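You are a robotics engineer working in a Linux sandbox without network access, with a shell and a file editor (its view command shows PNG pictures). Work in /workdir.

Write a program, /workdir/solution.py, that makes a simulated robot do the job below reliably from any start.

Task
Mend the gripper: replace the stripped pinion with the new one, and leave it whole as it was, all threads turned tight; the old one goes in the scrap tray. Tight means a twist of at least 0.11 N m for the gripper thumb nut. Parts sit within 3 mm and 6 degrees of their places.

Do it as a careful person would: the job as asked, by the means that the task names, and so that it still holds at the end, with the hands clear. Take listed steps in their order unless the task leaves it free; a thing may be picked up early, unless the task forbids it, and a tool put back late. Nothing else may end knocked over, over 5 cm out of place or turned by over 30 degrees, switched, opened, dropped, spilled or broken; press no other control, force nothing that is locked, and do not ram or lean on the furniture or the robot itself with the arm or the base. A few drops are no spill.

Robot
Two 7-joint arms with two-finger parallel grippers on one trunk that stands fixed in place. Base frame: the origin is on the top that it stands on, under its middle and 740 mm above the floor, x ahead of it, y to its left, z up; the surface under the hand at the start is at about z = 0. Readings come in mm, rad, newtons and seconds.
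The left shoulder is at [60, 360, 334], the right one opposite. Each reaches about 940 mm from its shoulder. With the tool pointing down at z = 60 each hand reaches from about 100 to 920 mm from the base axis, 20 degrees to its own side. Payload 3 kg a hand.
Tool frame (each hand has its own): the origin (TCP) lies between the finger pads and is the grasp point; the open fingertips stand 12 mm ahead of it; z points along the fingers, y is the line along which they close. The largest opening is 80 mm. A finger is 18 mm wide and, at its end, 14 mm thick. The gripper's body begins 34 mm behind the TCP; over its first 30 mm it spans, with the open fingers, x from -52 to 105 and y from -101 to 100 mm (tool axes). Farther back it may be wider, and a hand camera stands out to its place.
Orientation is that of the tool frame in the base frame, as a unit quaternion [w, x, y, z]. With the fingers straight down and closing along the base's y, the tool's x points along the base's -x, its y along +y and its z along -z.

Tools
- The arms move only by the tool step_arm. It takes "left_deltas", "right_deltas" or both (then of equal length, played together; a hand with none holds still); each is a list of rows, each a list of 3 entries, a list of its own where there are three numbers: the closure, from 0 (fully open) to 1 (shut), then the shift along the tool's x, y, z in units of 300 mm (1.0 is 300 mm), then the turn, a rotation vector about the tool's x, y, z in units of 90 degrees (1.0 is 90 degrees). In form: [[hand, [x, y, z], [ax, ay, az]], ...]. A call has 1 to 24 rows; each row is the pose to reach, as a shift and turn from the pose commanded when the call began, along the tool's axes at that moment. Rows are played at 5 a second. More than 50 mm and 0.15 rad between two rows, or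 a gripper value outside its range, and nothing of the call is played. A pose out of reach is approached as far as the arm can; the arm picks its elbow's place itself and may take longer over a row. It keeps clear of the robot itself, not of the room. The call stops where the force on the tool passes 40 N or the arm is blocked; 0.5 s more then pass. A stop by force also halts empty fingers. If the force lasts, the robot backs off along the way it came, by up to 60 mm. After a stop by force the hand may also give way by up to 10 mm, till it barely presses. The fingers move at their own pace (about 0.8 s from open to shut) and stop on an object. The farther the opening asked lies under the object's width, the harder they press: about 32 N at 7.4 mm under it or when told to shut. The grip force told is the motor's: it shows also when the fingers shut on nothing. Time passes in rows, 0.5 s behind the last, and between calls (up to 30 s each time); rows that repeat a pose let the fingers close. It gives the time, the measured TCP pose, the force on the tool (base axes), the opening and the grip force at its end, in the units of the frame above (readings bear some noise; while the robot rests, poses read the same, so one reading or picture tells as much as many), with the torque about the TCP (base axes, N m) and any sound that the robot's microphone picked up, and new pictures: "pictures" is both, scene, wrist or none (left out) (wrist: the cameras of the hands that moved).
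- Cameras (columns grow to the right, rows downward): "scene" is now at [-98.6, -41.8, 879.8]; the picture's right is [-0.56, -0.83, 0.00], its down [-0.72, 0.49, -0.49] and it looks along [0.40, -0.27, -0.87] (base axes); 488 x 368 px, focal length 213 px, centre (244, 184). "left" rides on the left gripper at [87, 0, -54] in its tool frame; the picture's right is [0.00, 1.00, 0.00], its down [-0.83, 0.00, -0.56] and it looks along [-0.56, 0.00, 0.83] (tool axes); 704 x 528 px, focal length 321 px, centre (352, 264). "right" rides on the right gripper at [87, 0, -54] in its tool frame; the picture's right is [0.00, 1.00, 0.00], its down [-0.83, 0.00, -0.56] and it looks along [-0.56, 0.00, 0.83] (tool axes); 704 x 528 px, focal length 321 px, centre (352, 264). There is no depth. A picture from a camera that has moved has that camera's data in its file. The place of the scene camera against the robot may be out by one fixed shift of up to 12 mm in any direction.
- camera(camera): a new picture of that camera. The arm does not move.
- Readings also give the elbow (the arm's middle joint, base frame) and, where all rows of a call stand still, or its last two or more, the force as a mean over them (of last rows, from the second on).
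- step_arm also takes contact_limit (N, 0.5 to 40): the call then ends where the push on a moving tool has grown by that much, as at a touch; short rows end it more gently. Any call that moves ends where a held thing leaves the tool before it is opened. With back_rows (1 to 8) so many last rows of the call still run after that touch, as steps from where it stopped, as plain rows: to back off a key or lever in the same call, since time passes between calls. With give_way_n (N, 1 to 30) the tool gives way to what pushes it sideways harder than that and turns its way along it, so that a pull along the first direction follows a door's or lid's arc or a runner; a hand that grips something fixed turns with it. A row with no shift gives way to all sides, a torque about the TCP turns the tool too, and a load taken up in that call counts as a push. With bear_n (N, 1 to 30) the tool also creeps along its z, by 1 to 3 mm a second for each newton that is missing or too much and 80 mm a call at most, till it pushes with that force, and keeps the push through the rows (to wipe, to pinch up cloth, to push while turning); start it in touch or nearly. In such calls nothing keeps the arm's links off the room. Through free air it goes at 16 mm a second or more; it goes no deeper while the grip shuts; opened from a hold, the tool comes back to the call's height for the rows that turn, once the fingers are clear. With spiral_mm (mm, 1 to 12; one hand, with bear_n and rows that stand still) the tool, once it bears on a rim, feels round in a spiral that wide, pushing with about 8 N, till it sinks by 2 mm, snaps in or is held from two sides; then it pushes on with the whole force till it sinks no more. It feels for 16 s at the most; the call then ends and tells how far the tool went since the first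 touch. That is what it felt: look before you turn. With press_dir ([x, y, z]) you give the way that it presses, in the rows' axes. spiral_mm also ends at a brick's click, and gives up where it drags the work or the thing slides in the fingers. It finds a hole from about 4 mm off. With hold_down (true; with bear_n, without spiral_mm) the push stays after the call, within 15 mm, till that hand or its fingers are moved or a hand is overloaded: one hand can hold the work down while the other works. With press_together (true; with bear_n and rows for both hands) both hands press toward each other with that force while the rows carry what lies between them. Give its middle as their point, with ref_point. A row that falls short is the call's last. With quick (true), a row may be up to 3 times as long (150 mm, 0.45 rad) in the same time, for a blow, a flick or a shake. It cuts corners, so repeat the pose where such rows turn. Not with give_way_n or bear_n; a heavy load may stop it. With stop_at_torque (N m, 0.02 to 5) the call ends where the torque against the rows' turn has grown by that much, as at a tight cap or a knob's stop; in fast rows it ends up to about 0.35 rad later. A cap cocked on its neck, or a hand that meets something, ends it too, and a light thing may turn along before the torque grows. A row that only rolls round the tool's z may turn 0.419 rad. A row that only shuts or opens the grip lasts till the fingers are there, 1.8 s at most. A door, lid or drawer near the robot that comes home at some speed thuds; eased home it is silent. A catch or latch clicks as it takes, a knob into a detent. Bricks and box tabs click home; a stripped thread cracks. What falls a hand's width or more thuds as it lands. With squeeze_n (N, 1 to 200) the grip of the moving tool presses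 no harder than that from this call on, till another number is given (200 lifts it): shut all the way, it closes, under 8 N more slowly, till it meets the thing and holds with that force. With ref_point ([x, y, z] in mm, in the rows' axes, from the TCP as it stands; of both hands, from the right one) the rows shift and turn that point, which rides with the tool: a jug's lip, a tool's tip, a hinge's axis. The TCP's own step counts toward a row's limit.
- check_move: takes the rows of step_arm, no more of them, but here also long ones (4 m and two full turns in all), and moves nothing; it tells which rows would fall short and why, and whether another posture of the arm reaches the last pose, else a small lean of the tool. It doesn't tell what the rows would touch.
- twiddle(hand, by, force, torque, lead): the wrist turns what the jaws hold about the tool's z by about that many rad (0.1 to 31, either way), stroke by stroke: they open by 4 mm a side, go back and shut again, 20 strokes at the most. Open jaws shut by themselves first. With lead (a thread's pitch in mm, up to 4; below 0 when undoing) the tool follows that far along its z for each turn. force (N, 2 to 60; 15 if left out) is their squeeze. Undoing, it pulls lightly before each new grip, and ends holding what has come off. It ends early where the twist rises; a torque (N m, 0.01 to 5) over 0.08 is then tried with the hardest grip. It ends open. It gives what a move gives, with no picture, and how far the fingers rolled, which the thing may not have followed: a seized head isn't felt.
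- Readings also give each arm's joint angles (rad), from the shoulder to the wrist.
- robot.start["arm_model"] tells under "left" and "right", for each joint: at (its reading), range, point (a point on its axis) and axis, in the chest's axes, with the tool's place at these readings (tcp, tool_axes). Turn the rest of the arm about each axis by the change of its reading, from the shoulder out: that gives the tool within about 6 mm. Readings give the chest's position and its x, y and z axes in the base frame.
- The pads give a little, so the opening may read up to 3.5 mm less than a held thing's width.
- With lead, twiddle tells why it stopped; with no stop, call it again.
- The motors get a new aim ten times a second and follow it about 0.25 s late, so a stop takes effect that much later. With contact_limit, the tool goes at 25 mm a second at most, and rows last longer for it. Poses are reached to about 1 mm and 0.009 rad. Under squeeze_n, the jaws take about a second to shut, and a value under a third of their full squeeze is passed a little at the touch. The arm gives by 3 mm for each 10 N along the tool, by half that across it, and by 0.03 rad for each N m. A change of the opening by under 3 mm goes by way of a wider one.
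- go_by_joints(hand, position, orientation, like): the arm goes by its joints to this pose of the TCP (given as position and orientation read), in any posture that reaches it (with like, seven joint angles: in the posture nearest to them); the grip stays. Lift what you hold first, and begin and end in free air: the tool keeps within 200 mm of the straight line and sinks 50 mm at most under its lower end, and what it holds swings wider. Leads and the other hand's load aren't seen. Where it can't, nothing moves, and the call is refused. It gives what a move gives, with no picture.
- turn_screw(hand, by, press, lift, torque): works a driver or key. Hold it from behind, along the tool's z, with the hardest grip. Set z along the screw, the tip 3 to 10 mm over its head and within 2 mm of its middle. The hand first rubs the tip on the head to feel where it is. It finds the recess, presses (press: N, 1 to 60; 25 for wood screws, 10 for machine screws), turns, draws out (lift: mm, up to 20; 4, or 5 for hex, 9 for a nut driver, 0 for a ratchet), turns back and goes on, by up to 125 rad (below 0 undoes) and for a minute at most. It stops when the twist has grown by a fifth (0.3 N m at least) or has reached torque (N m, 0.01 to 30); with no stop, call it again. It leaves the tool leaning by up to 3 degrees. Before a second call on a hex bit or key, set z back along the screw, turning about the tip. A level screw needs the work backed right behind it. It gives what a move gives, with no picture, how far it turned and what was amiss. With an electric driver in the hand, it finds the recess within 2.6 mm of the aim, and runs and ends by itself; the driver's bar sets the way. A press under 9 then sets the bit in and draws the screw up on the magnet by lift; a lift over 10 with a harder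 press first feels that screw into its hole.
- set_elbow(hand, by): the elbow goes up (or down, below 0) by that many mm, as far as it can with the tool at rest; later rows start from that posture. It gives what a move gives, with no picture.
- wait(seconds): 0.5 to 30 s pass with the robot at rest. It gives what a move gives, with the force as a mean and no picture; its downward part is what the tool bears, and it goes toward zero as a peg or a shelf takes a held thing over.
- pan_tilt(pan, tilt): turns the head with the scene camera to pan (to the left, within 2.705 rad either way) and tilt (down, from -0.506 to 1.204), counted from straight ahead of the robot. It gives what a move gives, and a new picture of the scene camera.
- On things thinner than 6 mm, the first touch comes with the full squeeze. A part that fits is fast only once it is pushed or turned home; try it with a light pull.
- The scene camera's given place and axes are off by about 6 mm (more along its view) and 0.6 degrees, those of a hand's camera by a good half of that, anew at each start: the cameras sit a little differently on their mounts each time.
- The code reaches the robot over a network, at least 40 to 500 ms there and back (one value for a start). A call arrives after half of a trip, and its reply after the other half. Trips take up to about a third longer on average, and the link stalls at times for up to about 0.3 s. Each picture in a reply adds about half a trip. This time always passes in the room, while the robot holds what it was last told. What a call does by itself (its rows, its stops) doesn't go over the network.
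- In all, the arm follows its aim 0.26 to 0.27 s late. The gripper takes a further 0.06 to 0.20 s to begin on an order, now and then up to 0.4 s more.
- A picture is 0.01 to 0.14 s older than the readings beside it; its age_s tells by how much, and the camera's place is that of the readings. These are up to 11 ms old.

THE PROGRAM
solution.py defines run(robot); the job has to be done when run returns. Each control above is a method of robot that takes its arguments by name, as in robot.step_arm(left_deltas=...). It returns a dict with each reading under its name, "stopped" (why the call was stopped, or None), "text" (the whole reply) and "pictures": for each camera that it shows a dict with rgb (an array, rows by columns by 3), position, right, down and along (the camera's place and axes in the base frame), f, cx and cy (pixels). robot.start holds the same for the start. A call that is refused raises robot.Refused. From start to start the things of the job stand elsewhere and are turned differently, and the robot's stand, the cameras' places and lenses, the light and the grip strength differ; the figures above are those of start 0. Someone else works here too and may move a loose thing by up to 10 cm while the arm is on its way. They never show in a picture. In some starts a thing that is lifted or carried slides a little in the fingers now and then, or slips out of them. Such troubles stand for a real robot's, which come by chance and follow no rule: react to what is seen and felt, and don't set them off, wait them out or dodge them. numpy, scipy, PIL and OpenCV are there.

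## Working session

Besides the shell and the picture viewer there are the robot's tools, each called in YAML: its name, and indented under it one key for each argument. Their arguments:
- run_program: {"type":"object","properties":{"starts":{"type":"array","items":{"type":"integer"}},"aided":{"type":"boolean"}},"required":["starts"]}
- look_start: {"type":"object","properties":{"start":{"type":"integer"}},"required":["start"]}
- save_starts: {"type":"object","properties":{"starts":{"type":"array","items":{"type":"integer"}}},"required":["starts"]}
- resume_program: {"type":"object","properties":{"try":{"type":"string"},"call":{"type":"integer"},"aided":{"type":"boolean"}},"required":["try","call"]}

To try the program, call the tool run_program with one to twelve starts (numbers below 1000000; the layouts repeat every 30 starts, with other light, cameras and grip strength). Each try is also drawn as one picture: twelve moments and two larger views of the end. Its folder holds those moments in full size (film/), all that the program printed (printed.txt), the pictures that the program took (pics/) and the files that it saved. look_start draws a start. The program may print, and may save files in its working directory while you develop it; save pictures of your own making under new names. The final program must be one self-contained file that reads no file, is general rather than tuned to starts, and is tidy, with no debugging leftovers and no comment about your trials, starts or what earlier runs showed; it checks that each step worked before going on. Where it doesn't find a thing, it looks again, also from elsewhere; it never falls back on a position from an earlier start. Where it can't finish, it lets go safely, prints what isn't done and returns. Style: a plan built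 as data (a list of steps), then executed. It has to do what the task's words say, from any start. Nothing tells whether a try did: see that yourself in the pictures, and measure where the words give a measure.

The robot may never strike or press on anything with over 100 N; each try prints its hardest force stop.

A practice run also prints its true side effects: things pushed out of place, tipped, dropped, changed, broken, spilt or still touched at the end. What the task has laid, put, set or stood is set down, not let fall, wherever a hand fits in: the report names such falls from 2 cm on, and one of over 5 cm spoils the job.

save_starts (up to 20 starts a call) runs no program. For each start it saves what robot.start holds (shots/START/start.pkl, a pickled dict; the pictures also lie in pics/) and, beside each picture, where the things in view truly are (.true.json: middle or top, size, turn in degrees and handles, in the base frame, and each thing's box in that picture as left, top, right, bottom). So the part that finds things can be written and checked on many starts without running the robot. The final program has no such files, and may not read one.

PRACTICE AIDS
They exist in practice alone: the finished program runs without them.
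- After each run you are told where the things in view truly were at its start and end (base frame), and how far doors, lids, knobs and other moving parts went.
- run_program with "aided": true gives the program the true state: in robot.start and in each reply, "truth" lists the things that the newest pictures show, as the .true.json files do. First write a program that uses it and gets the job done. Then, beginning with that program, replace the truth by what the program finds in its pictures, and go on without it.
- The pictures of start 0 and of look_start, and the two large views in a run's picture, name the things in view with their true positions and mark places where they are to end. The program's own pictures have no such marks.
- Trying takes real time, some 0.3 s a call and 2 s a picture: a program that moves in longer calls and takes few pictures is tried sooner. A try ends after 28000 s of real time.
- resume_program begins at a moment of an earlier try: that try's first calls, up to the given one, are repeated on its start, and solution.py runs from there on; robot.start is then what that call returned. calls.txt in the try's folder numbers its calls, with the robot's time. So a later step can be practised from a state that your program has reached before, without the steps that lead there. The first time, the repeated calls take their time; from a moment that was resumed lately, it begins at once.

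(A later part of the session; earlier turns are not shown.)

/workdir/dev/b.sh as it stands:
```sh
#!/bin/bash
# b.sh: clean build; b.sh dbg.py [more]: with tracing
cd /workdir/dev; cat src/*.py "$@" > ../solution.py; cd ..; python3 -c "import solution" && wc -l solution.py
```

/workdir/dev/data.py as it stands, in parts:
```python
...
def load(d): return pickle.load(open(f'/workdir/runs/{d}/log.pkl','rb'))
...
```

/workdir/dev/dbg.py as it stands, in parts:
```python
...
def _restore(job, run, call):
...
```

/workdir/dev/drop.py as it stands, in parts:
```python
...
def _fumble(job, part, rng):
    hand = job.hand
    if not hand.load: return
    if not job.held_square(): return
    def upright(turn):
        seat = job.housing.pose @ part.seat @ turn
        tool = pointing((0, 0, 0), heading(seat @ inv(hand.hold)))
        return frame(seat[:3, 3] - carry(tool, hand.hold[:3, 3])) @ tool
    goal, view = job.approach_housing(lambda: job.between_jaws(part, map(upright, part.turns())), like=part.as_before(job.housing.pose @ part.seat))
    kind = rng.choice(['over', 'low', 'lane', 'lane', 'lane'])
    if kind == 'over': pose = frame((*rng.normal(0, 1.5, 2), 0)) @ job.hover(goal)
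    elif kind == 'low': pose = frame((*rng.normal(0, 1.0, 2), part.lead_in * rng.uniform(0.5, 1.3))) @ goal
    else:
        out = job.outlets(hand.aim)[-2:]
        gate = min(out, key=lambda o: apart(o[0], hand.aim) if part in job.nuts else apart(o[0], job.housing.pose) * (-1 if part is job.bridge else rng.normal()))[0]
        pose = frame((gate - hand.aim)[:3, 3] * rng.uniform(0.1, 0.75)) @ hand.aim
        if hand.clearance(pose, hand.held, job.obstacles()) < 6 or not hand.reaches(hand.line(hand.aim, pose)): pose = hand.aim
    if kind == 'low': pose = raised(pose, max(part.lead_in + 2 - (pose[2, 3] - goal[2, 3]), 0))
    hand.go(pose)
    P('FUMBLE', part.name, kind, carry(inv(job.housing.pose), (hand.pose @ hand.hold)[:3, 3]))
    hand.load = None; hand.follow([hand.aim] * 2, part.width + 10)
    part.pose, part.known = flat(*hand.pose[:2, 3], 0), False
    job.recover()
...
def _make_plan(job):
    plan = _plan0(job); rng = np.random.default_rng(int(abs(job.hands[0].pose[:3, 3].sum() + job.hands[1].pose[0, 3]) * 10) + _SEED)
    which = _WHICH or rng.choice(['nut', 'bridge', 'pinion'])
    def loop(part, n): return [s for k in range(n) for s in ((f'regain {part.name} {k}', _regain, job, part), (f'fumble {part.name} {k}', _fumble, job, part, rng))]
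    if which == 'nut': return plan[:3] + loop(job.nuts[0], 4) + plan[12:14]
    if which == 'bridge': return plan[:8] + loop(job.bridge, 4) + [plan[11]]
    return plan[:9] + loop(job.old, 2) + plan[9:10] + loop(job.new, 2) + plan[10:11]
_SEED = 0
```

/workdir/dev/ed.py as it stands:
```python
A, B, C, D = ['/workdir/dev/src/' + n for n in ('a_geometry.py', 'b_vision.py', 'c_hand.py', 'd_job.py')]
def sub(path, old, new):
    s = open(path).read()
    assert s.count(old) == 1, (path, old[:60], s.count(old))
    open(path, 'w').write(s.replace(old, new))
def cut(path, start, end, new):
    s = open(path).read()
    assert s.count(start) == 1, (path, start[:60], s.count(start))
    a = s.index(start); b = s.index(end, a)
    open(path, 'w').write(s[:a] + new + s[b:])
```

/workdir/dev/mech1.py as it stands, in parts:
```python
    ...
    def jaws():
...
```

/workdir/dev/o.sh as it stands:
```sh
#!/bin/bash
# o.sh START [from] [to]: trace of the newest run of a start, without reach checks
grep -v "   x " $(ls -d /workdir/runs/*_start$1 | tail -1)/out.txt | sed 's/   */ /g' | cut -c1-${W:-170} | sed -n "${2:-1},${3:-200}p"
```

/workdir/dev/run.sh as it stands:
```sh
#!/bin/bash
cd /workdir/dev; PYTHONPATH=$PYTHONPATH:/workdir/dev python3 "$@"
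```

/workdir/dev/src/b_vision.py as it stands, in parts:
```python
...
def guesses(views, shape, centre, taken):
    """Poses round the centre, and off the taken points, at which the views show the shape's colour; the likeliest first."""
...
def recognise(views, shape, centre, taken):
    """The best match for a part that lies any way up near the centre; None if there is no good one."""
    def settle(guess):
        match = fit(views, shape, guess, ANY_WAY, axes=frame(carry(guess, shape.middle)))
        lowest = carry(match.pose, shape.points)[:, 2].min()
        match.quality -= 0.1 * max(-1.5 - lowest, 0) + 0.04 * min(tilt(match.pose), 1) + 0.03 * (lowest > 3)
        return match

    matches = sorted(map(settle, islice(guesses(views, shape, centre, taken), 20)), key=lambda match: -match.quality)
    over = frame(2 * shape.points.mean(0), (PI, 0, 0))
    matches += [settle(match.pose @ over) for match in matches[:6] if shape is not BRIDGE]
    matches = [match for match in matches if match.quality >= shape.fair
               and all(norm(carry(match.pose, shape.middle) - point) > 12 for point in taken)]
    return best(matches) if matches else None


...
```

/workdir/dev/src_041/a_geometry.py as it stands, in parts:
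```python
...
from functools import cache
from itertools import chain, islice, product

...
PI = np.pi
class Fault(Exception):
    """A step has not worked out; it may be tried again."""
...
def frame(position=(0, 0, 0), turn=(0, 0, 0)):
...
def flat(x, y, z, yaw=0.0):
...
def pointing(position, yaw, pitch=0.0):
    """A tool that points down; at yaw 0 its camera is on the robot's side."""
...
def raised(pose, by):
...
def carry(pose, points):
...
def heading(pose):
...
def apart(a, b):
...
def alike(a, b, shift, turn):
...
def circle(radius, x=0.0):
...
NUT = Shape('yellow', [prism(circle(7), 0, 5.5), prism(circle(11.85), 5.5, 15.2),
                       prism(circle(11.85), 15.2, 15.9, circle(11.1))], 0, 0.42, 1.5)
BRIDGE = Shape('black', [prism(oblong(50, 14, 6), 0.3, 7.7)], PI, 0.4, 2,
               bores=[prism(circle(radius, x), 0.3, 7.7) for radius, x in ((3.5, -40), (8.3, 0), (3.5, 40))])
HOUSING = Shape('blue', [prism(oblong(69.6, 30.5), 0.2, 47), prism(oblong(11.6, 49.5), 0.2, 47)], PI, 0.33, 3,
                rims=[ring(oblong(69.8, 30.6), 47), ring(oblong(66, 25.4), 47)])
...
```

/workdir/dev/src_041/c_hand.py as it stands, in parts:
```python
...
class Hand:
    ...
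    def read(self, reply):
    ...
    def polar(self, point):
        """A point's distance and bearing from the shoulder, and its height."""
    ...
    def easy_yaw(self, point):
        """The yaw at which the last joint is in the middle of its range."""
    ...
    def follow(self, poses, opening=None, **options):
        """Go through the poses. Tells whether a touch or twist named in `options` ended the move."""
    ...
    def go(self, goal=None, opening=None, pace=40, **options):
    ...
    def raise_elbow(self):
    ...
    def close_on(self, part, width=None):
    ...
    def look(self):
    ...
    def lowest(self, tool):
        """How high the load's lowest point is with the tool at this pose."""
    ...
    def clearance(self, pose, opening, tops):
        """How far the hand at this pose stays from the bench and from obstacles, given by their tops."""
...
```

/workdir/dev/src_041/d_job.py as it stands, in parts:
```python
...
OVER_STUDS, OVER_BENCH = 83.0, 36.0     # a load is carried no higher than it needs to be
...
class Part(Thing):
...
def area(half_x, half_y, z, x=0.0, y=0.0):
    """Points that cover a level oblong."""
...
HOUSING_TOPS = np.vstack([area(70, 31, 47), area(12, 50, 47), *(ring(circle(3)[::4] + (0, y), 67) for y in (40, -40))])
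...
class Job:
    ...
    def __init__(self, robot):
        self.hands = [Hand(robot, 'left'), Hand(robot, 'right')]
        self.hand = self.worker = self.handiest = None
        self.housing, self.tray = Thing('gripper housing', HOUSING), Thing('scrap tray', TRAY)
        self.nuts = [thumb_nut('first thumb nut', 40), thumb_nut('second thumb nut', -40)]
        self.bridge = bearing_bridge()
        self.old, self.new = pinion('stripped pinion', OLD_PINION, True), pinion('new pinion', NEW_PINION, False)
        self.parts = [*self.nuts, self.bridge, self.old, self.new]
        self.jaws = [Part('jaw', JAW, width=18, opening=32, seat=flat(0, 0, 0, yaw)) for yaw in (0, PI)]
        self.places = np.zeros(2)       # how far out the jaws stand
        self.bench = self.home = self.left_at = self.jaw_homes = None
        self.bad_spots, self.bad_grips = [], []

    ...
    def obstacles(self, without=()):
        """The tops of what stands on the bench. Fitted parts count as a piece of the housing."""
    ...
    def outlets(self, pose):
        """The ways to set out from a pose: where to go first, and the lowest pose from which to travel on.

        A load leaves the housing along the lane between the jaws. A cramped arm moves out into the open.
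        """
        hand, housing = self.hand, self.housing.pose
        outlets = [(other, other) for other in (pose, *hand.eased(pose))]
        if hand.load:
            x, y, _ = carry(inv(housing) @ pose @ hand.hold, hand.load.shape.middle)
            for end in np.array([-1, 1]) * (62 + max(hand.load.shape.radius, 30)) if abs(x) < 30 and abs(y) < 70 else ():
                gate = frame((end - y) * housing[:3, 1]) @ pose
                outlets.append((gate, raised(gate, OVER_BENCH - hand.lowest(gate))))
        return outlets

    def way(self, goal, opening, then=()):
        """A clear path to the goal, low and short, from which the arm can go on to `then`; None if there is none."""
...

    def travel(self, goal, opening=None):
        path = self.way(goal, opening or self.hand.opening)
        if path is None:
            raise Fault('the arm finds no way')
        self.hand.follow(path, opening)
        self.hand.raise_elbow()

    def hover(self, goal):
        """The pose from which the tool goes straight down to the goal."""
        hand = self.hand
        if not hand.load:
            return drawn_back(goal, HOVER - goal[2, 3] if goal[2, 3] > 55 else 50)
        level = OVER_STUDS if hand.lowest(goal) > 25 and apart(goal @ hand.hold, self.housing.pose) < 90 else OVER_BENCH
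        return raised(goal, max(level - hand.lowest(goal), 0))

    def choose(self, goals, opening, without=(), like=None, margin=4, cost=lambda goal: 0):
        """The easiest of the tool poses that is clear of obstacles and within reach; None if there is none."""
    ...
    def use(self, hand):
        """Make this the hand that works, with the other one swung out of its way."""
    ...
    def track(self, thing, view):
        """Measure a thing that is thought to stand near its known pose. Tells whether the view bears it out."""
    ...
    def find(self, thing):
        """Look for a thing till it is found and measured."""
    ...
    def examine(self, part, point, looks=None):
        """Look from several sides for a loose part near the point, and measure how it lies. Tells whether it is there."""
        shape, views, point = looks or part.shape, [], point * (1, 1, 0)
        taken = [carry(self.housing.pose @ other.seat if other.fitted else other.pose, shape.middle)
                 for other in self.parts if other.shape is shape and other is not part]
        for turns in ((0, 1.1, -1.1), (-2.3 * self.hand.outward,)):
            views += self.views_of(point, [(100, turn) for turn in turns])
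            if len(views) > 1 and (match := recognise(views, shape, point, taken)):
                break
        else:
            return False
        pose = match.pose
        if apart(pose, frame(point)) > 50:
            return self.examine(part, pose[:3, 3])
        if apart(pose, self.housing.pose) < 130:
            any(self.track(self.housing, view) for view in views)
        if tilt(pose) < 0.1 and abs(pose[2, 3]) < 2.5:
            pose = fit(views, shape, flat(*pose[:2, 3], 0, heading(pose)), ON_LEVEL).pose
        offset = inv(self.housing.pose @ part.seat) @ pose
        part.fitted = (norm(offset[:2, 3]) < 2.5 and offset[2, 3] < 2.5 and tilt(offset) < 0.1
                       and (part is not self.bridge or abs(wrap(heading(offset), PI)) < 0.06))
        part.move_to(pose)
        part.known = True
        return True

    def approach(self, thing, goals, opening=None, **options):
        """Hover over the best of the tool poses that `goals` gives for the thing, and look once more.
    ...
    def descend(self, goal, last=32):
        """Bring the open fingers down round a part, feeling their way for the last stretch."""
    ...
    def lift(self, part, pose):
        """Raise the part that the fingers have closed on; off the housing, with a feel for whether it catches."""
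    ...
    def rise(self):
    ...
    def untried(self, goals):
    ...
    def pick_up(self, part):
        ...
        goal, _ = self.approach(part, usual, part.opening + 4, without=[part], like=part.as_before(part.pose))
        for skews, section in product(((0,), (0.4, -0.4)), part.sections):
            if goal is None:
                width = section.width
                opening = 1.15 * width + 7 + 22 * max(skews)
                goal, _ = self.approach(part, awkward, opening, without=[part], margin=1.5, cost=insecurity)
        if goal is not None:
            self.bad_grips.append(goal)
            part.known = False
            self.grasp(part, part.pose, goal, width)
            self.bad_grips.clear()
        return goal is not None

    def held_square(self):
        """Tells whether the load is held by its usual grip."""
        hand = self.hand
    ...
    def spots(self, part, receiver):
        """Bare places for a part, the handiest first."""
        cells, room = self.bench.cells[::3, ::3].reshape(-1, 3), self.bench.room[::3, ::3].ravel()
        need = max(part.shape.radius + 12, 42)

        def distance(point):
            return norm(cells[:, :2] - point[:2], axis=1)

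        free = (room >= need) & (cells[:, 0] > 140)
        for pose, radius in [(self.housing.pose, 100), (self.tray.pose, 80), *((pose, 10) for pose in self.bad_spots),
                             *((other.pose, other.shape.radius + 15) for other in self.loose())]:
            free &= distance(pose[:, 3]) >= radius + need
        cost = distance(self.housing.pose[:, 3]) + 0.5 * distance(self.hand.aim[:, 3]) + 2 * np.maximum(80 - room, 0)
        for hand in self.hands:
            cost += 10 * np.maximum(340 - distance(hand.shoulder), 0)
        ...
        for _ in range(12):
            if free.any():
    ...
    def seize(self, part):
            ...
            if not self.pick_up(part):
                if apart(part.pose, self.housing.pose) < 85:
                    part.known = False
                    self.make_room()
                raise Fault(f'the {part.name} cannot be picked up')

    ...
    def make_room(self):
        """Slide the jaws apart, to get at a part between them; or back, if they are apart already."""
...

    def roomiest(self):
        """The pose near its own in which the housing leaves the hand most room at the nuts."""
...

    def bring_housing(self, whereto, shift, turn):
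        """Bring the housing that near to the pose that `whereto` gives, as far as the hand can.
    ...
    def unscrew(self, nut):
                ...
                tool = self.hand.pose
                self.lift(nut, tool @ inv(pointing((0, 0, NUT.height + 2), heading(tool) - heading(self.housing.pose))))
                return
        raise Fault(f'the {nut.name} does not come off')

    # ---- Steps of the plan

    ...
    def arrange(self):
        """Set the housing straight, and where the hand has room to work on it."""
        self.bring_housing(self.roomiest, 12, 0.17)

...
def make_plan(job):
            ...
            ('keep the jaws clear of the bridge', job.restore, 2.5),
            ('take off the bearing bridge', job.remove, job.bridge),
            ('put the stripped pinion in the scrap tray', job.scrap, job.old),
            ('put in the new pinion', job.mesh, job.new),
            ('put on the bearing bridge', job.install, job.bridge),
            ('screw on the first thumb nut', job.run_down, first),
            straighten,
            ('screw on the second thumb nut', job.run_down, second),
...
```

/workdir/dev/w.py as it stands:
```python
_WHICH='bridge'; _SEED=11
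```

View /tmp/m1.png

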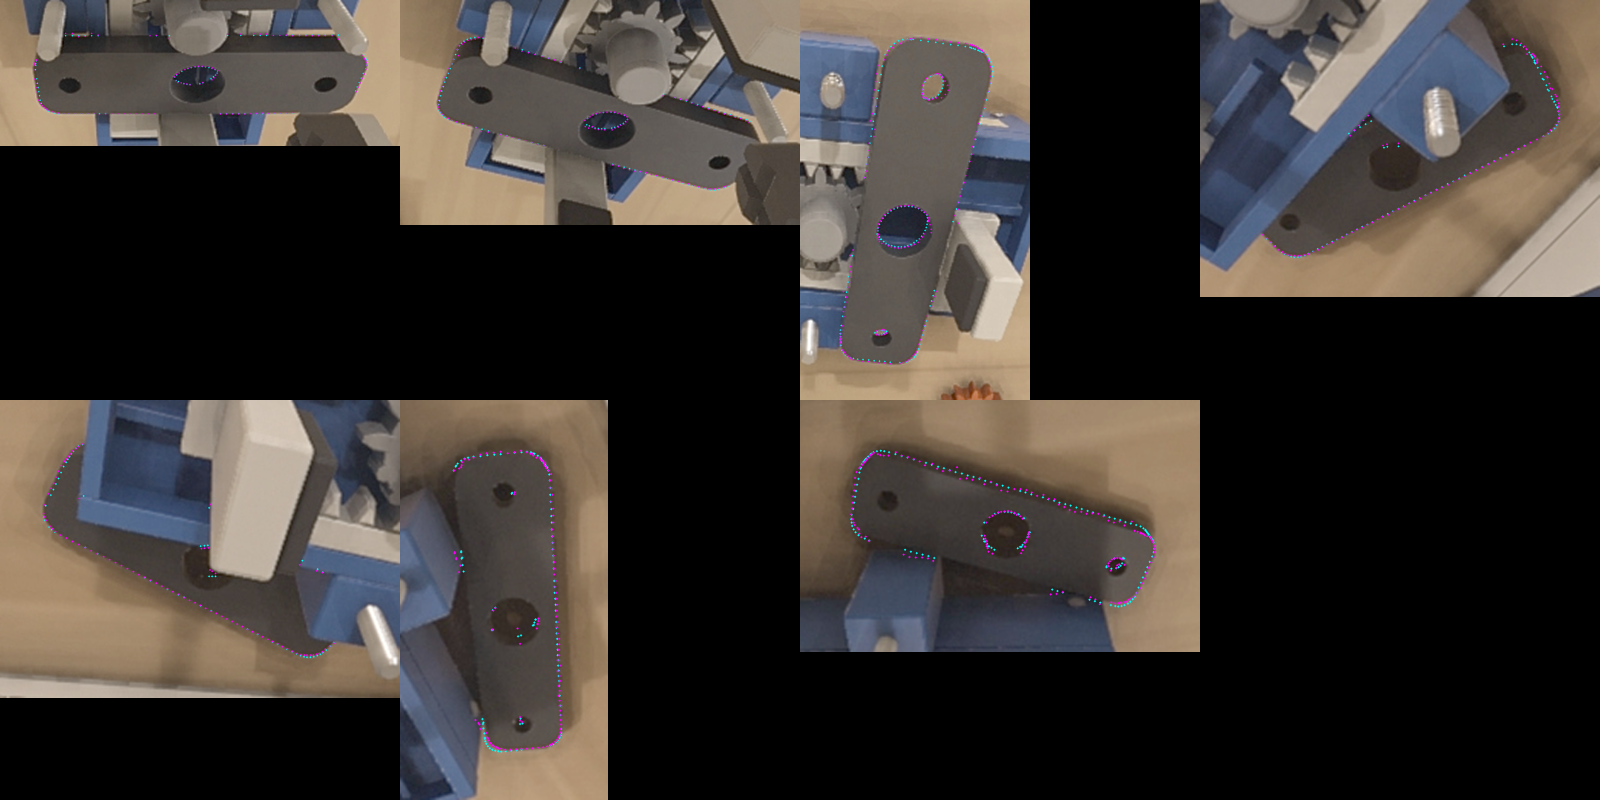

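```bash
cd /workdir/dev; cat > e47.py <<'E'
from ed import *
sub(B,"islice(guesses(views, shape, centre, taken), 20)","islice(guesses(views, shape, centre, taken), 26)")
sub(A,"0.3, 7.7)], PI, 0.4, 2,","0.3, 7.7)], PI, 0.36, 2,")
sub(D,"""                 for other in self.parts if other.shape is shape and other is not part]
""","""                 for other in self.parts if other.shape is shape and other is not part]
        if part is self.bridge:
            taken += list(carry(self.housing.pose, area(55, 15, 10)))
""")
# lane
sub(D,"""            for end in np.array([-1, 1]) * (62 + max(hand.load.shape.radius, 30)) if abs(x) < 30 and abs(y) < 70 else ():
                gate = frame((end - y) * housing[:3, 1]) @ pose
                outlets.append((gate, raised(gate, OVER_BENCH - hand.lowest(gate))))
""","""            for side in (-1, 1):
                if abs(x) < 30 and -20 < side * y < 70:
                    gate = frame((side * (62 + max(hand.load.shape.radius, 30)) - y) * housing[:3, 1]) @ pose
                    outlets.append((gate, raised(gate, OVER_BENCH - hand.lowest(gate))))
""")
sub(D,"A load leaves the housing along the lane between the jaws. A cramped","A load leaves the housing along the lane between the jaws, by the nearer end. A cramped")
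sub(D,"""                self.lift(nut, tool @ inv(pointing((0, 0, NUT.height + 2), heading(tool) - heading(self.housing.pose))))
                return
""","""                self.lift(nut, tool @ inv(pointing((0, 0, NUT.height + 2), heading(tool) - heading(self.housing.pose))))
                if not self.track(self.housing, self.hand.look()):      # the strokes may have swung it round
                    self.find(self.housing)
                return
""")
cut(D,"    def travel(self, goal","    def hover(",'''    def travel(self, goal, opening=None):
        """Go to the goal. Before a load is carried in between the jaws, look whether the housing has been moved."""
        hand, housing = self.hand, self.housing.pose
        path = self.way(goal, opening or hand.opening)
        if path is None:
            raise Fault('the arm finds no way')
        outside = list(takewhile(lambda pose: apart(pose, housing) > 85, path))
        if hand.load and 0 < len(outside) < len(path) and apart(goal, housing) < 85:
            hand.follow(outside)
            if self.track(self.housing, hand.look()) and not alike(housing, self.housing.pose, 4, 0.08):
                return self.travel(self.housing.pose @ inv(housing) @ goal)
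            path = path[len(outside):]
        hand.follow(path, opening)
        hand.raise_elbow()

''')
sub(A,"from itertools import chain, islice, product","from itertools import chain, islice, product, takewhile")
# ear
sub(D,"""        self.places = np.zeros(2)       # how far out""","""        self.ear = Part("housing's ear", HOUSING, grips=[(44.5, 0, 51.5), (-44.5, 0, 51.5)], width=23, opening=33,
                        seat=flat(0, 0, 0, PI / 2))
        self.places = np.zeros(2)       # how far out""")
cut(D,"    def roomiest(self):","    def bring_housing(",'''    def roomiest(self, poses, shunned=None):
        """Of these poses of the housing, the one that leaves the hand most room at the nuts, and at a shunned part."""
        hand, tops = self.hand, self.obstacles([self.housing])
        near = tops[norm(tops[:, :2] - poses[0][:2, 3], axis=1) < 220, :2]

        def cost(pose):
            nuts = [carry(pose @ nut.seat, (0, 0, 12)) for nut in self.nuts]
            cramped = sum(max(250 - arm.polar(nut)[0], 0) for arm in self.hands for nut in nuts)
            stretched = sum(max(hand.polar(nut)[0] - 730, 0) for nut in nuts)
            hindered = sum(hand.clearance(pointing(nut, hand.easy_yaw(nut) + yaw), 31, tops) < 12
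                           for nut in nuts for yaw in np.arange(-6, 7) * 0.4)
            gap = norm(carry(pose, HOUSING_TOPS)[:, None, :2] - near, axis=2).min(initial=20)
            berth = apart(pose, shunned.pose) if shunned else 0
            return cramped + stretched + 6 * hindered - 5 * gap - 2 * berth + 0.6 * apart(pose, self.home)

        return min(poses, key=cost)

    def slide_housing(self, place):
        """Slide the housing over the bench by its bridge, or else by an ear. Tells whether the hand reaches that."""
        hand, housing, part = self.hand, self.housing, self.bridge if self.bridge.fitted else self.ear

        def goals():
            handles = zip(*(part.handles(raised(pose @ part.seat, 1.5)) for pose in (housing.pose, place)))
            return self.untried(start for start, end in handles if self.choose([end], part.opening, [housing]) is not None)

        goal, _ = self.approach(housing, goals, part.opening, without=[housing])
        if goal is None:
            return False
        self.bad_grips.append(goal)
        self.descend(goal, 42)
        hand.close_on(part)
        hold = inv(hand.pose) @ housing.pose
        try:
            hand.go(place @ inv(housing.pose) @ hand.aim, pace=4, contact_limit=15)
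        finally:
            moved = hand.pose @ hold
            self.left_at = housing.pose = flat(*moved[:2, 3], 0, heading(moved))
        hand.go(opening=part.opening)
        self.rise()
        self.bad_grips.pop()
        return True

    def draw_housing_from(self, part):
        """Slide the housing away from a part that lies on the bench beside it."""
        self.use(self.worker)
        self.slide_housing(self.roomiest([flat(x, y, 0) @ self.housing.pose for x, y in circle(80)], part))

''')
sub(D,"""        self.bring_housing(self.roomiest, 12, 0.17)""","""        shifts = [(0, 0), *circle(20)[::2], *circle(40)]
        self.bring_housing(lambda: self.roomiest([flat(x, y, 0) @ self.home for x, y in shifts]), 12, 0.17)""")
sub(D,"""                if apart(part.pose, self.housing.pose) < 85:
                    part.known = False
                    self.make_room()
                raise""","""                part.known = False
                x, y, z = carry(inv(self.housing.pose) @ part.pose, part.shape.middle)
                if z > 35 or abs(x) < 70 and abs(y) < 30:
                    self.make_room()
                elif np.hypot(x, y) < 200:
                    self.draw_housing_from(part)
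                raise""")
sub(D,"""[(self.housing.pose, 100), (self.tray.pose, 80), *((pose, 10) for pose in self.bad_spots),
""","""[(self.housing.pose, 100), (self.home, 80), (self.tray.pose, 80),
                             *((pose, 10) for pose in self.bad_spots),
""")
sub(D,"""job.install, job.bridge),
""","""job.install, job.bridge),
            straighten,
""")
sub(D,"""job.remove, job.bridge),
""","""job.remove, job.bridge),
            straighten,
""")
E
./run.sh e47.py; ./b.sh; for s in 1262 1280 1272; do grep -n "STEP\|FAULT\|FUMBLE\|examine" ../runs/041_start$s/out.txt | awk '/FAULT/{n++} n<2' | tail -5 | cut -c1-190; done
```

```text
1752 solution.py
65: 443.0 c335   FUMBLE bearing bridge lane [  0.9 -76.7  83.1]
69: 453.2 c343   STEP regain bearing bridge 1 [-0.442, -0.562, -0.007]
72: 474.1 c353    examine bearing bridge [ 410.7 -138.8    0. ] -> True q0.64 #30 (406.1 -159.5 0.0 y-10.7 t0) err[ 1.1 -0.5 -0.2] y0 T180 rel[ -20. -102.    4.] 
83: 529.7 c380   FAULT regain bearing bridge 1 the bearing bridge cannot be picked up [0.463, -0.176, 0.353, 2.892, 0.141, 0.422, -1.293]
87: 545.6 c384   STEP regain bearing bridge 1 [0.045, -0.618, -0.417]
62: 410.7 c316   FUMBLE bearing bridge lane [  0.7 -70.9  81.1]
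66: 419.8 c323   STEP regain bearing bridge 1 [-0.443, -0.562, -0.005]
69: 437.5 c333    examine bearing bridge [ 387.4 -121.4    0. ] -> True q0.61 #28 (376.4 -164.8 0.0 y26.2 t0) err[-0.6  0.2 -0.1] y0 T180 rel[-44. -91.   4.] 
80: 492.4 c360   FAULT regain bearing bridge 1 the bearing bridge cannot be picked up [0.438, -0.211, 0.445, 2.911, 0.236, 0.431, -1.36]
84: 506.0 c364   STEP regain bearing bridge 1 [0.044, -0.62, -0.415]
169: 940.4 c625   FUMBLE bearing bridge lane [  1.7 -45.   81.6]
173: 950.7 c632   STEP put on the bearing bridge [-0.445, -0.559, -0.003]
177: 968.2 c641     examine bearing bridge [354.6 -71.    0. ] -> True q0.63 #66 (356.6 -22.4 0.0 y-50.5 t0) err[-0.4 -0.4 -0.1] y0 T0 rel[ 57. -72.   4.] 
188:1030.0 c667   FAULT put on the bearing bridge the bearing bridge cannot be picked up [0.464, -0.129, 0.482, 2.84, 0.133, 0.426, -1.281]
192:1045.8 c671   STEP put on the bearing bridge [0.047, -0.616, -0.415]
```

```bash
cd /workdir/dev; grep -n "STEP regain bearing bridge 1" ../runs/041_start1284/out.txt ../runs/041_start1268/out.txt | awk -F: '!s[$1]++' | cut -c1-120; grep -n "STEP\|FUMBLE" ../runs/038_start1212/out.txt | sed -n 5,12p | cut -c1-120; tail -2 ../runs/041_start1262/calls.txt | cut -c1-200; sed -n 343,345p ../runs/041_start1262/calls.txt | cut -c1-200
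cat > r.py <<'E'
_CASES = {453.2: ('041_start1262', 343), 419.8: ('041_start1280', 323), 950.7: ('041_start1272', 632), 443.0: ('041_start1284', 0), 446.0: ('041_start1268', 0)}
def make_plan(job):
    _restore(job, *_CASES[min(_CASES, key=lambda t: abs(t - job.hands[0].robot.start['time_s']))])
    return [('take off the bearing bridge', job.remove, job.bridge), ('straighten', job.arrange), ('put on', job.install, job.bridge), ('straighten', job.arrange), ('back', job.put_back)]
E
```

```text
../runs/041_start1284/out.txt:77: 440.8 c367   STEP regain bearing bridge 1 [0.047, -0.618, -0.417]
../runs/041_start1268/out.txt:77: 439.5 c356   STEP regain bearing bridge 1 [-0.44, -0.562, -0.009]
46: 486.0 c346   STEP take off the bearing bridge [1.861, 0.258, -0.78]
57: 516.4 c371   STEP take off the bearing bridge [0.002, -0.49, -0.002]
83: 682.5 c451   STEP take off the bearing bridge [-0.014, -0.489, 0.01]
129:1010.8 c628   STEP take off the bearing bridge [0.024, -0.485, -0.023]
172:1346.2 c800   STEP take off the bearing bridge [-0.005, -0.489, 0.005]
210:1633.2 c953   STEP take off the bearing bridge [-0.009, -0.489, 0.009]
243:1782.4 c1036  STEP take off the bearing bridge [-1.499, 0.471, 1.803]
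491 880.1 s step_arm
492 880.9 s go_by_joints
343 459.1 s go_by_joints
344 459.4 s check_move
345 464.8 s step_arm
```

```bash
cd /workdir/dev; python3 - <<'E'
C={}
for run,c in (('041_start1262',343),('041_start1280',323),('041_start1272',632),('041_start1284',367),('041_start1268',356),('038_start1212',371)):
    for l in open(f'/workdir/runs/{run}/calls.txt'):
        p=l.split()
        if p and p[0]==str(c): C[float(p[1])]=(run,c)
s=open('r.py').read().split('\n'); s[0]='_CASES = '+repr(C); open('r.py','w').write('\n'.join(s)); print(C)
E
./b.sh dbg.py r.py
```

```text
{459.1: ('041_start1262', 343), 422.1: ('041_start1280', 323), 952.0: ('041_start1272', 632), 442.1: ('041_start1284', 367), 442.2: ('041_start1268', 356), 519.9: ('038_start1212', 371)}
1912 solution.py
```

resume_program:
  try: "041_start1262"
  call: 343
  aided: true

```text
start 1262: the program ran to its end; ended at 694 s after 172 calls; force stops 0; side effects: none; picture: runs/042_start1262/film.png
truly, at the start (base frame, mm): gripper housing middle [309.0, -117.0, 33.0], turned -106.0 degrees; gripper jaw middle [297.0, -128.0, 65.0], turned -106.0 degrees; gripper jaw middle [320.0, -107.0, 65.0], turned 74.0 degrees; pinion middle [324.0, 54.0, 12.0], turned 74.0 degrees; bearing bridge middle [309.0, -117.0, 51.0], turned -106.0 degrees; gripper thumb nut middle [270.0, -106.0, 63.0], turned -106.0 degrees; gripper thumb nut middle [347.0, -128.0, 63.0], turned -106.0 degrees; stripped pinion middle [309.0, -117.0, 48.0], turned -106.0 degrees; grip scrap tray top [146.0, -136.0, 4.0], turned -8.0 degrees; gripper leaflet middle [553.0, -140.0, 133.0], turned -92.0 degrees; pinion board middle [344.0, 151.0, 7.0], turned -100.0 degrees
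truly, at the end (base frame, mm): gripper housing middle [308.0, -116.0, 33.0], turned -106.0 degrees; gripper jaw middle [297.0, -126.0, 65.0], turned -106.0 degrees; gripper jaw middle [319.0, -106.0, 65.0], turned 74.0 degrees; pinion middle [324.0, 54.0, 12.0], turned 74.0 degrees; bearing bridge middle [308.0, -117.0, 51.0], turned -106.0 degrees; gripper thumb nut middle [235.0, 15.0, 8.0], turned 89.0 degrees; gripper thumb nut middle [475.0, 225.0, 8.0], turned 64.0 degrees; stripped pinion middle [308.0, -117.0, 48.0], turned -109.0 degrees; grip scrap tray top [146.0, -136.0, 4.0], turned -8.0 degrees; scrap tray middle [146.0, -136.0, 12.0], turned -8.0 degrees; gripper leaflet middle [553.0, -140.0, 133.0], turned -92.0 degrees; pinion board middle [344.0, 151.0, 7.0], turned -100.0 degrees
The gripper is mended, and the stripped pinion is in the scrap tray.
```

resume_program:
  try: "041_start1284"
  call: 367
  aided: true

```text
start 1284: the program ran to its end; ended at 649 s after 160 calls; force stops 0; side effects: none; picture: runs/043_start1284/film.png
truly, at the start (base frame, mm): gripper housing middle [285.0, 3.0, 33.0], turned -56.0 degrees; gripper jaw middle [286.0, -13.0, 65.0], turned -56.0 degrees; gripper jaw middle [284.0, 19.0, 65.0], turned 124.0 degrees; pinion middle [414.0, 9.0, 12.0], turned -74.0 degrees; bearing bridge middle [285.0, 3.0, 51.0], turned -56.0 degrees; grip scrap tray top [403.0, -235.0, 4.0], turned -89.0 degrees; gripper leaflet middle [597.0, 56.0, 133.0], turned -96.0 degrees; scrap tray middle [403.0, -235.0, 12.0], turned -89.0 degrees; pinion board middle [365.0, 311.0, 7.0], turned -82.0 degrees
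truly, at the end (base frame, mm): gripper housing middle [284.0, 4.0, 33.0], turned -56.0 degrees; gripper jaw middle [286.0, -12.0, 65.0], turned -57.0 degrees; gripper jaw middle [283.0, 18.0, 65.0], turned 124.0 degrees; pinion middle [414.0, 9.0, 12.0], turned -74.0 degrees; bearing bridge middle [285.0, 4.0, 51.0], turned 124.0 degrees; gripper thumb nut middle [355.0, 165.0, 8.0], turned 158.0 degrees; gripper thumb nut middle [431.0, 151.0, 8.0], turned -76.0 degrees; stripped pinion middle [284.0, 4.0, 48.0], turned -57.0 degrees; scrap tray middle [403.0, -235.0, 12.0], turned -89.0 degrees; gripper leaflet middle [597.0, 56.0, 133.0], turned -96.0 degrees; pinion board middle [365.0, 311.0, 7.0], turned -82.0 degrees
The gripper is mended, and the stripped pinion is in the scrap tray.
```

```bash
cd /workdir/dev; ./o.sh 1262 | grep -v "track\| ! " | cut -c1-150; ./o.sh 1284 | grep -v "track\| ! " | cut -c1-150
```

```text
 0.0 c343 STEP take off the bearing bridge [-0.442, -0.562, -0.007]
 0.0 c343 remove bearing bridge
 0.0 c343 find bearing bridge
 474.1 c353 examine bearing bridge [ 410.7 -138.8 0. ] -> True q0.60 #3 (406.1 -159.4 0.0 y-10.8 t0) err[ 1.1 -0.4 -0.1] y0 T180 rel[ -20. -102. 4.] 
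 474.1 c353 STEP straighten [0.192, 0.599, 0.819]
 474.1 c353 arrange 
 482.7 c357 elbow [0.03, 0.576, 1.056] [0.602, 0.325, 0.478] 
 485.1 c358 slide_housing (299.1 -99.8 0.0 y74.0 t0)
 508.9 c385 STEP put on [0.471, 0.291, 0.6]
 508.9 c385 install bearing bridge
 508.9 c385 fetch bearing bridge
 508.9 c385 pick_up bearing bridge
 508.9 c389 retreat 
 523.3 c394 joints [0.389, -0.131, 0.679, 2.142, 0.091, 1.1, -2.4] [-0.464, -0.56, 0.01, 2.466, 0.007, 1.236, -0.003] 
 542.7 c398 calibrate 
 559.8 c414 -> None right q0.84 #12 [ 0.5 3.1 -6.6] [-0. 0.1 0. ] err[0.2 0.7 0. ] y0 T0
 559.8 c414 pick_up bearing bridge
 578.7 c427 lift bearing bridge (405.5 -158.3 0.0 y-10.6 t0) -> None w27.0 hold[-16.1 0. 12.2] inhand17 lean17
 578.7 c427 put_down 
 586.5 c432 check_hold . -> None q0.33 #14 hold[-12.1 0. 10.2] err[-3.2 0.5 2.4] y0 T180
 592.9 c436 let_go -> None 
 592.9 c436 retreat 
 601.4 c440 joints [-0.208, -0.583, -0.204, 2.464, -0.122, 1.25, 0.113] [0.04, -0.616, -0.41, 2.461, -0.25, 1.267, 0.23] 
 618.6 c444 find bearing bridge
 630.4 c453 examine bearing bridge [382.9 270.2 3.3] -> True q0.71 #17 (386.2 270.1 0.0 y-0.2 t0) notruth 
 630.4 c453 pick_up bearing bridge
 648.0 c465 lift bearing bridge (386.2 269.7 0.0 y-0.2 t0) -> None w27.3 hold[26.9 -0. 13. ] inhand0 lean0
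 648.0 c465 put_in bearing bridge
 658.9 c471 check_hold . -> None q0.41 #20 hold[27. -0. 11.8] err[0.1 0.1 0.8] y0 T180
 667.7 c477 let_go -> None 
 670.0 c481 STEP straighten [0.606, 0.267, 0.471]
 670.0 c481 arrange 
 672.0 c485 slide_housing (309.1 -117.1 0.0 y74.0 t0)
 690.8 c511 STEP back [0.632, 0.316, 0.449]
 690.8 c511 put_back 
 693.9 c515 END drift (0.6 0.8 0.0 y-0.0 t0)
 0.0 c367 STEP take off the bearing bridge [0.047, -0.618, -0.417]
 0.0 c367 remove bearing bridge
 0.0 c367 find bearing bridge
 456.0 c376 examine bearing bridge [305.8 21.9 0. ] -> True q0.59 #3 (271.8 20.1 61.2 y-75.2 t90) err[-1.3 0.8 0.2] y6 T90 rel[15. -0. 61.] 
 456.0 c376 pick_up bearing bridge
 481.3 c395 lift bearing bridge (272.1 20.2 61.2 y-75.1 t90) -> None w7.7 hold[23.9 3.8 8.7] inhand90 lean1
 481.3 c395 put_down 
 488.8 c400 check_hold . -> None q0.41 #5 hold[22.2 3.8 10.7] err[ 1.9 0.8 -0.8] y13 T90
 495.3 c404 let_go -> None 
 495.3 c404 topple bearing bridge
 502.4 c408 find bearing bridge
 513.0 c417 examine bearing bridge [ 398.8 -385.8 12.9] -> True q0.61 #8 (392.3 -374.7 0.0 y23.2 t0) err[ 0.3 0.3 -0.1] y0 T180 rel[-371. 131. 4.] 
 513.0 c417 STEP straighten [0.298, -0.052, -0.398]
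 513.0 c417 arrange 
 522.5 c421 STEP put on [0.834, 0.03, 0.18]
 522.5 c421 install bearing bridge
 522.5 c421 fetch bearing bridge
 522.5 c421 pick_up bearing bridge
 536.2 c432 lift bearing bridge (392.6 -374.1 0.0 y23.4 t0) -> None w27.4 hold[-27.1 0. 13.5] inhand0 lean0
 536.2 c432 put_in bearing bridge
 548.0 c443 check_hold . -> None q0.68 #12 hold[-29.1 0. 14.9] err[ 2.1 1.2 -1.4] y0 T179
 574.6 c461 check_hold . -> None q0.50 #13 hold[-29.6 0. 14.9] err[ 2.3 1.5 -2.1] y1 T179
 598.9 c476 check_hold . -> None q0.68 #14 hold[-29.6 0. 15.2] err[ 2.3 1.7 -2. ] y0 T180
 619.5 c487 let_go -> None 
 622.1 c491 STEP straighten [0.899, 0.016, 0.126]
 622.1 c491 arrange 
 624.2 c495 STEP back [0.899, 0.009, 0.127]
 624.2 c495 put_back 
 627.0 c499 slide_housing (284.1 3.6 0.0 y124.1 t0)
 649.4 c527 END drift (0.6 0.3 0.0 y0.1 t0)
```

```bash
cd /workdir/runs; for d in 040_start* 041_start*; do echo -n "${d#0*_start} "; grep -A12 "put_in bearing" $d/out.txt | grep "check_hold" | sed -E 's/.*-> None //; s/#[0-9]+ //; s/ +/ /g' | tr '\n' '|'; grep -c bear_n $d/out.txt; done; cd ../dev; ./o.sh 1284 | sed -n '/put_in/,/let_go/p' | cut -c1-160
```

```text
1231 q0.47 hold[27. -0. 12.2] err[ 0.4 -0.2 1. ] y0 T0|3
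1234 q0.58 hold[-26.3 0. 13.5] err[ 0.1 -0.1 0.2] y-0 T0|2
1242 q0.71 hold[-26.6 0. 13.3] err[ 0.1 0.1 -0.3] y-0 T0|2
1243 q0.18 hold[-26.4 0. 12.9] err[ 0.1 -0.3 -0.3] y-0 T0|2
1244 q0.80 hold[-26.8 -0. 12.5] err[-0.2 0.3 0.1] y0 T0|1
1247 q0.58 hold[26.3 -0. 13. ] err[-0. -0.5 0. ] y0 T0|0
1249 q0.72 hold[27.9 -0. 12.8] err[0.4 0.2 0.2] y-0 T1|2
1252 q0.41 hold[-26.3 -0. 13.9] err[ 0.8 -0.1 -0.2] y1 T1|1
1253 q0.81 hold[-28. -0. 13.2] err[-0.6 -0.2 0.2] y-0 T0|1
1255 q0.32 hold[-27.9 -0. 12.8] err[-0.7 0.7 0. ] y-1 T0|1
1256 q0.24 hold[-26.8 0. 13. ] err[-0. -0.5 -0. ] y-0 T0|3
1259 q0.76 hold[27.4 0. 11.8] err[ 0.5 -0.2 0.7] y-1 T0|2
1260 q0.58 hold[-26.1 -0. 12.9] err[-0.3 0.2 0.3] y0 T0|0
1262 0
1265 0
1268 0
1271 0
1272 0
1280 0
1284 0
 536.2 c432 put_in bearing bridge
 545.8 c441 track gripper housing . -> False q0.32 #11 (283.4 3.4 0.0 y125.5 t0) err[-0.6 0.4 -0. ] y1 T0 jaws[-14.8, 12.2]
 548.0 c443 track gripper housing . -> True q0.73 #12 (283.4 3.6 0.0 y125.6 t0) err[-0.6 0.6 -0. ] y1 T0 jaws[-15.0, 12.0]
 548.0 c443 check_hold . -> None q0.68 #12 hold[-29.1 0. 14.9] err[ 2.1 1.2 -1.4] y0 T179
 553.2 c448 ! {'contact_limit': 3} row 5 (right hand): the force on the tool changed b [260.1, -12.5, 80.0] yaw 0.62 F [-0.1, 0.1, 0.0] w 27.4
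 558.6 c449 ! {'bear_n': 4} [259.4, -12.8, 80.0] yaw 0.62 F [-0.3, 0.1, 4.0] w 27.4
 564.0 c450 ! {'bear_n': 4} [259.5, -14.0, 80.0] yaw 0.62 F [0.4, 1.5, 3.3] w 27.4
 569.4 c451 ! {'bear_n': 4} [259.9, -12.9, 69.2] yaw 0.62 F [0.5, -0.3, 0.5] w 27.4
 574.6 c461 track gripper housing . -> True q0.69 #13 (281.5 2.5 0.0 y125.3 t0) err[-0.5 0.5 -0. ] y0 T0 jaws[-14.9, 12.1]
 574.6 c461 check_hold . -> None q0.50 #13 hold[-29.6 0. 14.9] err[ 2.3 1.5 -2.1] y1 T179
 577.3 c463 ! {'contact_limit': 3} row 5 (right hand): the force on the tool changed b [257.4, -14.6, 80.0] yaw 0.62 F [-0.3, 0.2, 0.1] w 27.4
 582.7 c464 ! {'bear_n': 4} [257.1, -14.7, 79.9] yaw 0.61 F [-0.6, 0.3, 4.1] w 27.4
 588.1 c465 ! {'bear_n': 4} [257.3, -14.8, 79.9] yaw 0.61 F [-1.0, 1.3, 4.1] w 27.4
 593.6 c466 ! {'bear_n': 4} [257.3, -14.9, 68.2] yaw 0.62 F [0.8, 0.8, -0.5] w 27.3
 598.9 c476 track gripper housing . -> True q0.72 #14 (278.8 1.1 0.0 y125.1 t0) err[-0.2 1.1 -0. ] y0 T0 jaws[-14.4, 11.8]
 598.9 c476 check_hold . -> None q0.68 #14 hold[-29.6 0. 15.2] err[ 2.3 1.7 -2. ] y0 T180
 605.5 c483 ! {'contact_limit': 3} row 5 (right hand): the force on the tool changed b [254.2, -16.3, 79.9] yaw 0.61 F [0.2, 0.0, 1.4] w 27.3
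 610.9 c484 ! {'bear_n': 4} [254.1, -16.2, 73.2] yaw 0.61 F [-0.1, 1.3, 0.6] w 27.3
 616.3 c485 ! {'bear_n': 4} [254.8, -15.8, 60.0] yaw 0.61 F [-0.5, 1.0, 3.2] w 27.3
 619.5 c487 let_go -> None 
```

```bash
cd /workdir/dev; python3 - <<'E'
s=open('drop.py').read()
s=s.replace("plan[:3] + loop(job.nuts[0], 4) + plan[12:14]","plan[:3] + loop(job.nuts[0], 3) + plan[14:16]")
s=s.replace("plan[:8] + loop(job.bridge, 4) + [plan[11]]","plan[:8] + loop(job.bridge, 3) + plan[12:14] + [plan[-2]]")
s=s.replace("plan[:9] + loop(job.old, 2) + plan[9:10] + loop(job.new, 2) + plan[10:11]","plan[:10] + loop(job.old, 2) + plan[10:11] + loop(job.new, 2) + plan[11:12]")
s=s.replace("out = job.outlets(hand.aim)[-2:]","out = job.outlets(hand.aim)[-1 if part in job.nuts else -2:]")
open('drop.py','w').write(s)
E
./b.sh dbg.py drop.py w.py
```

```text
1948 solution.py
```

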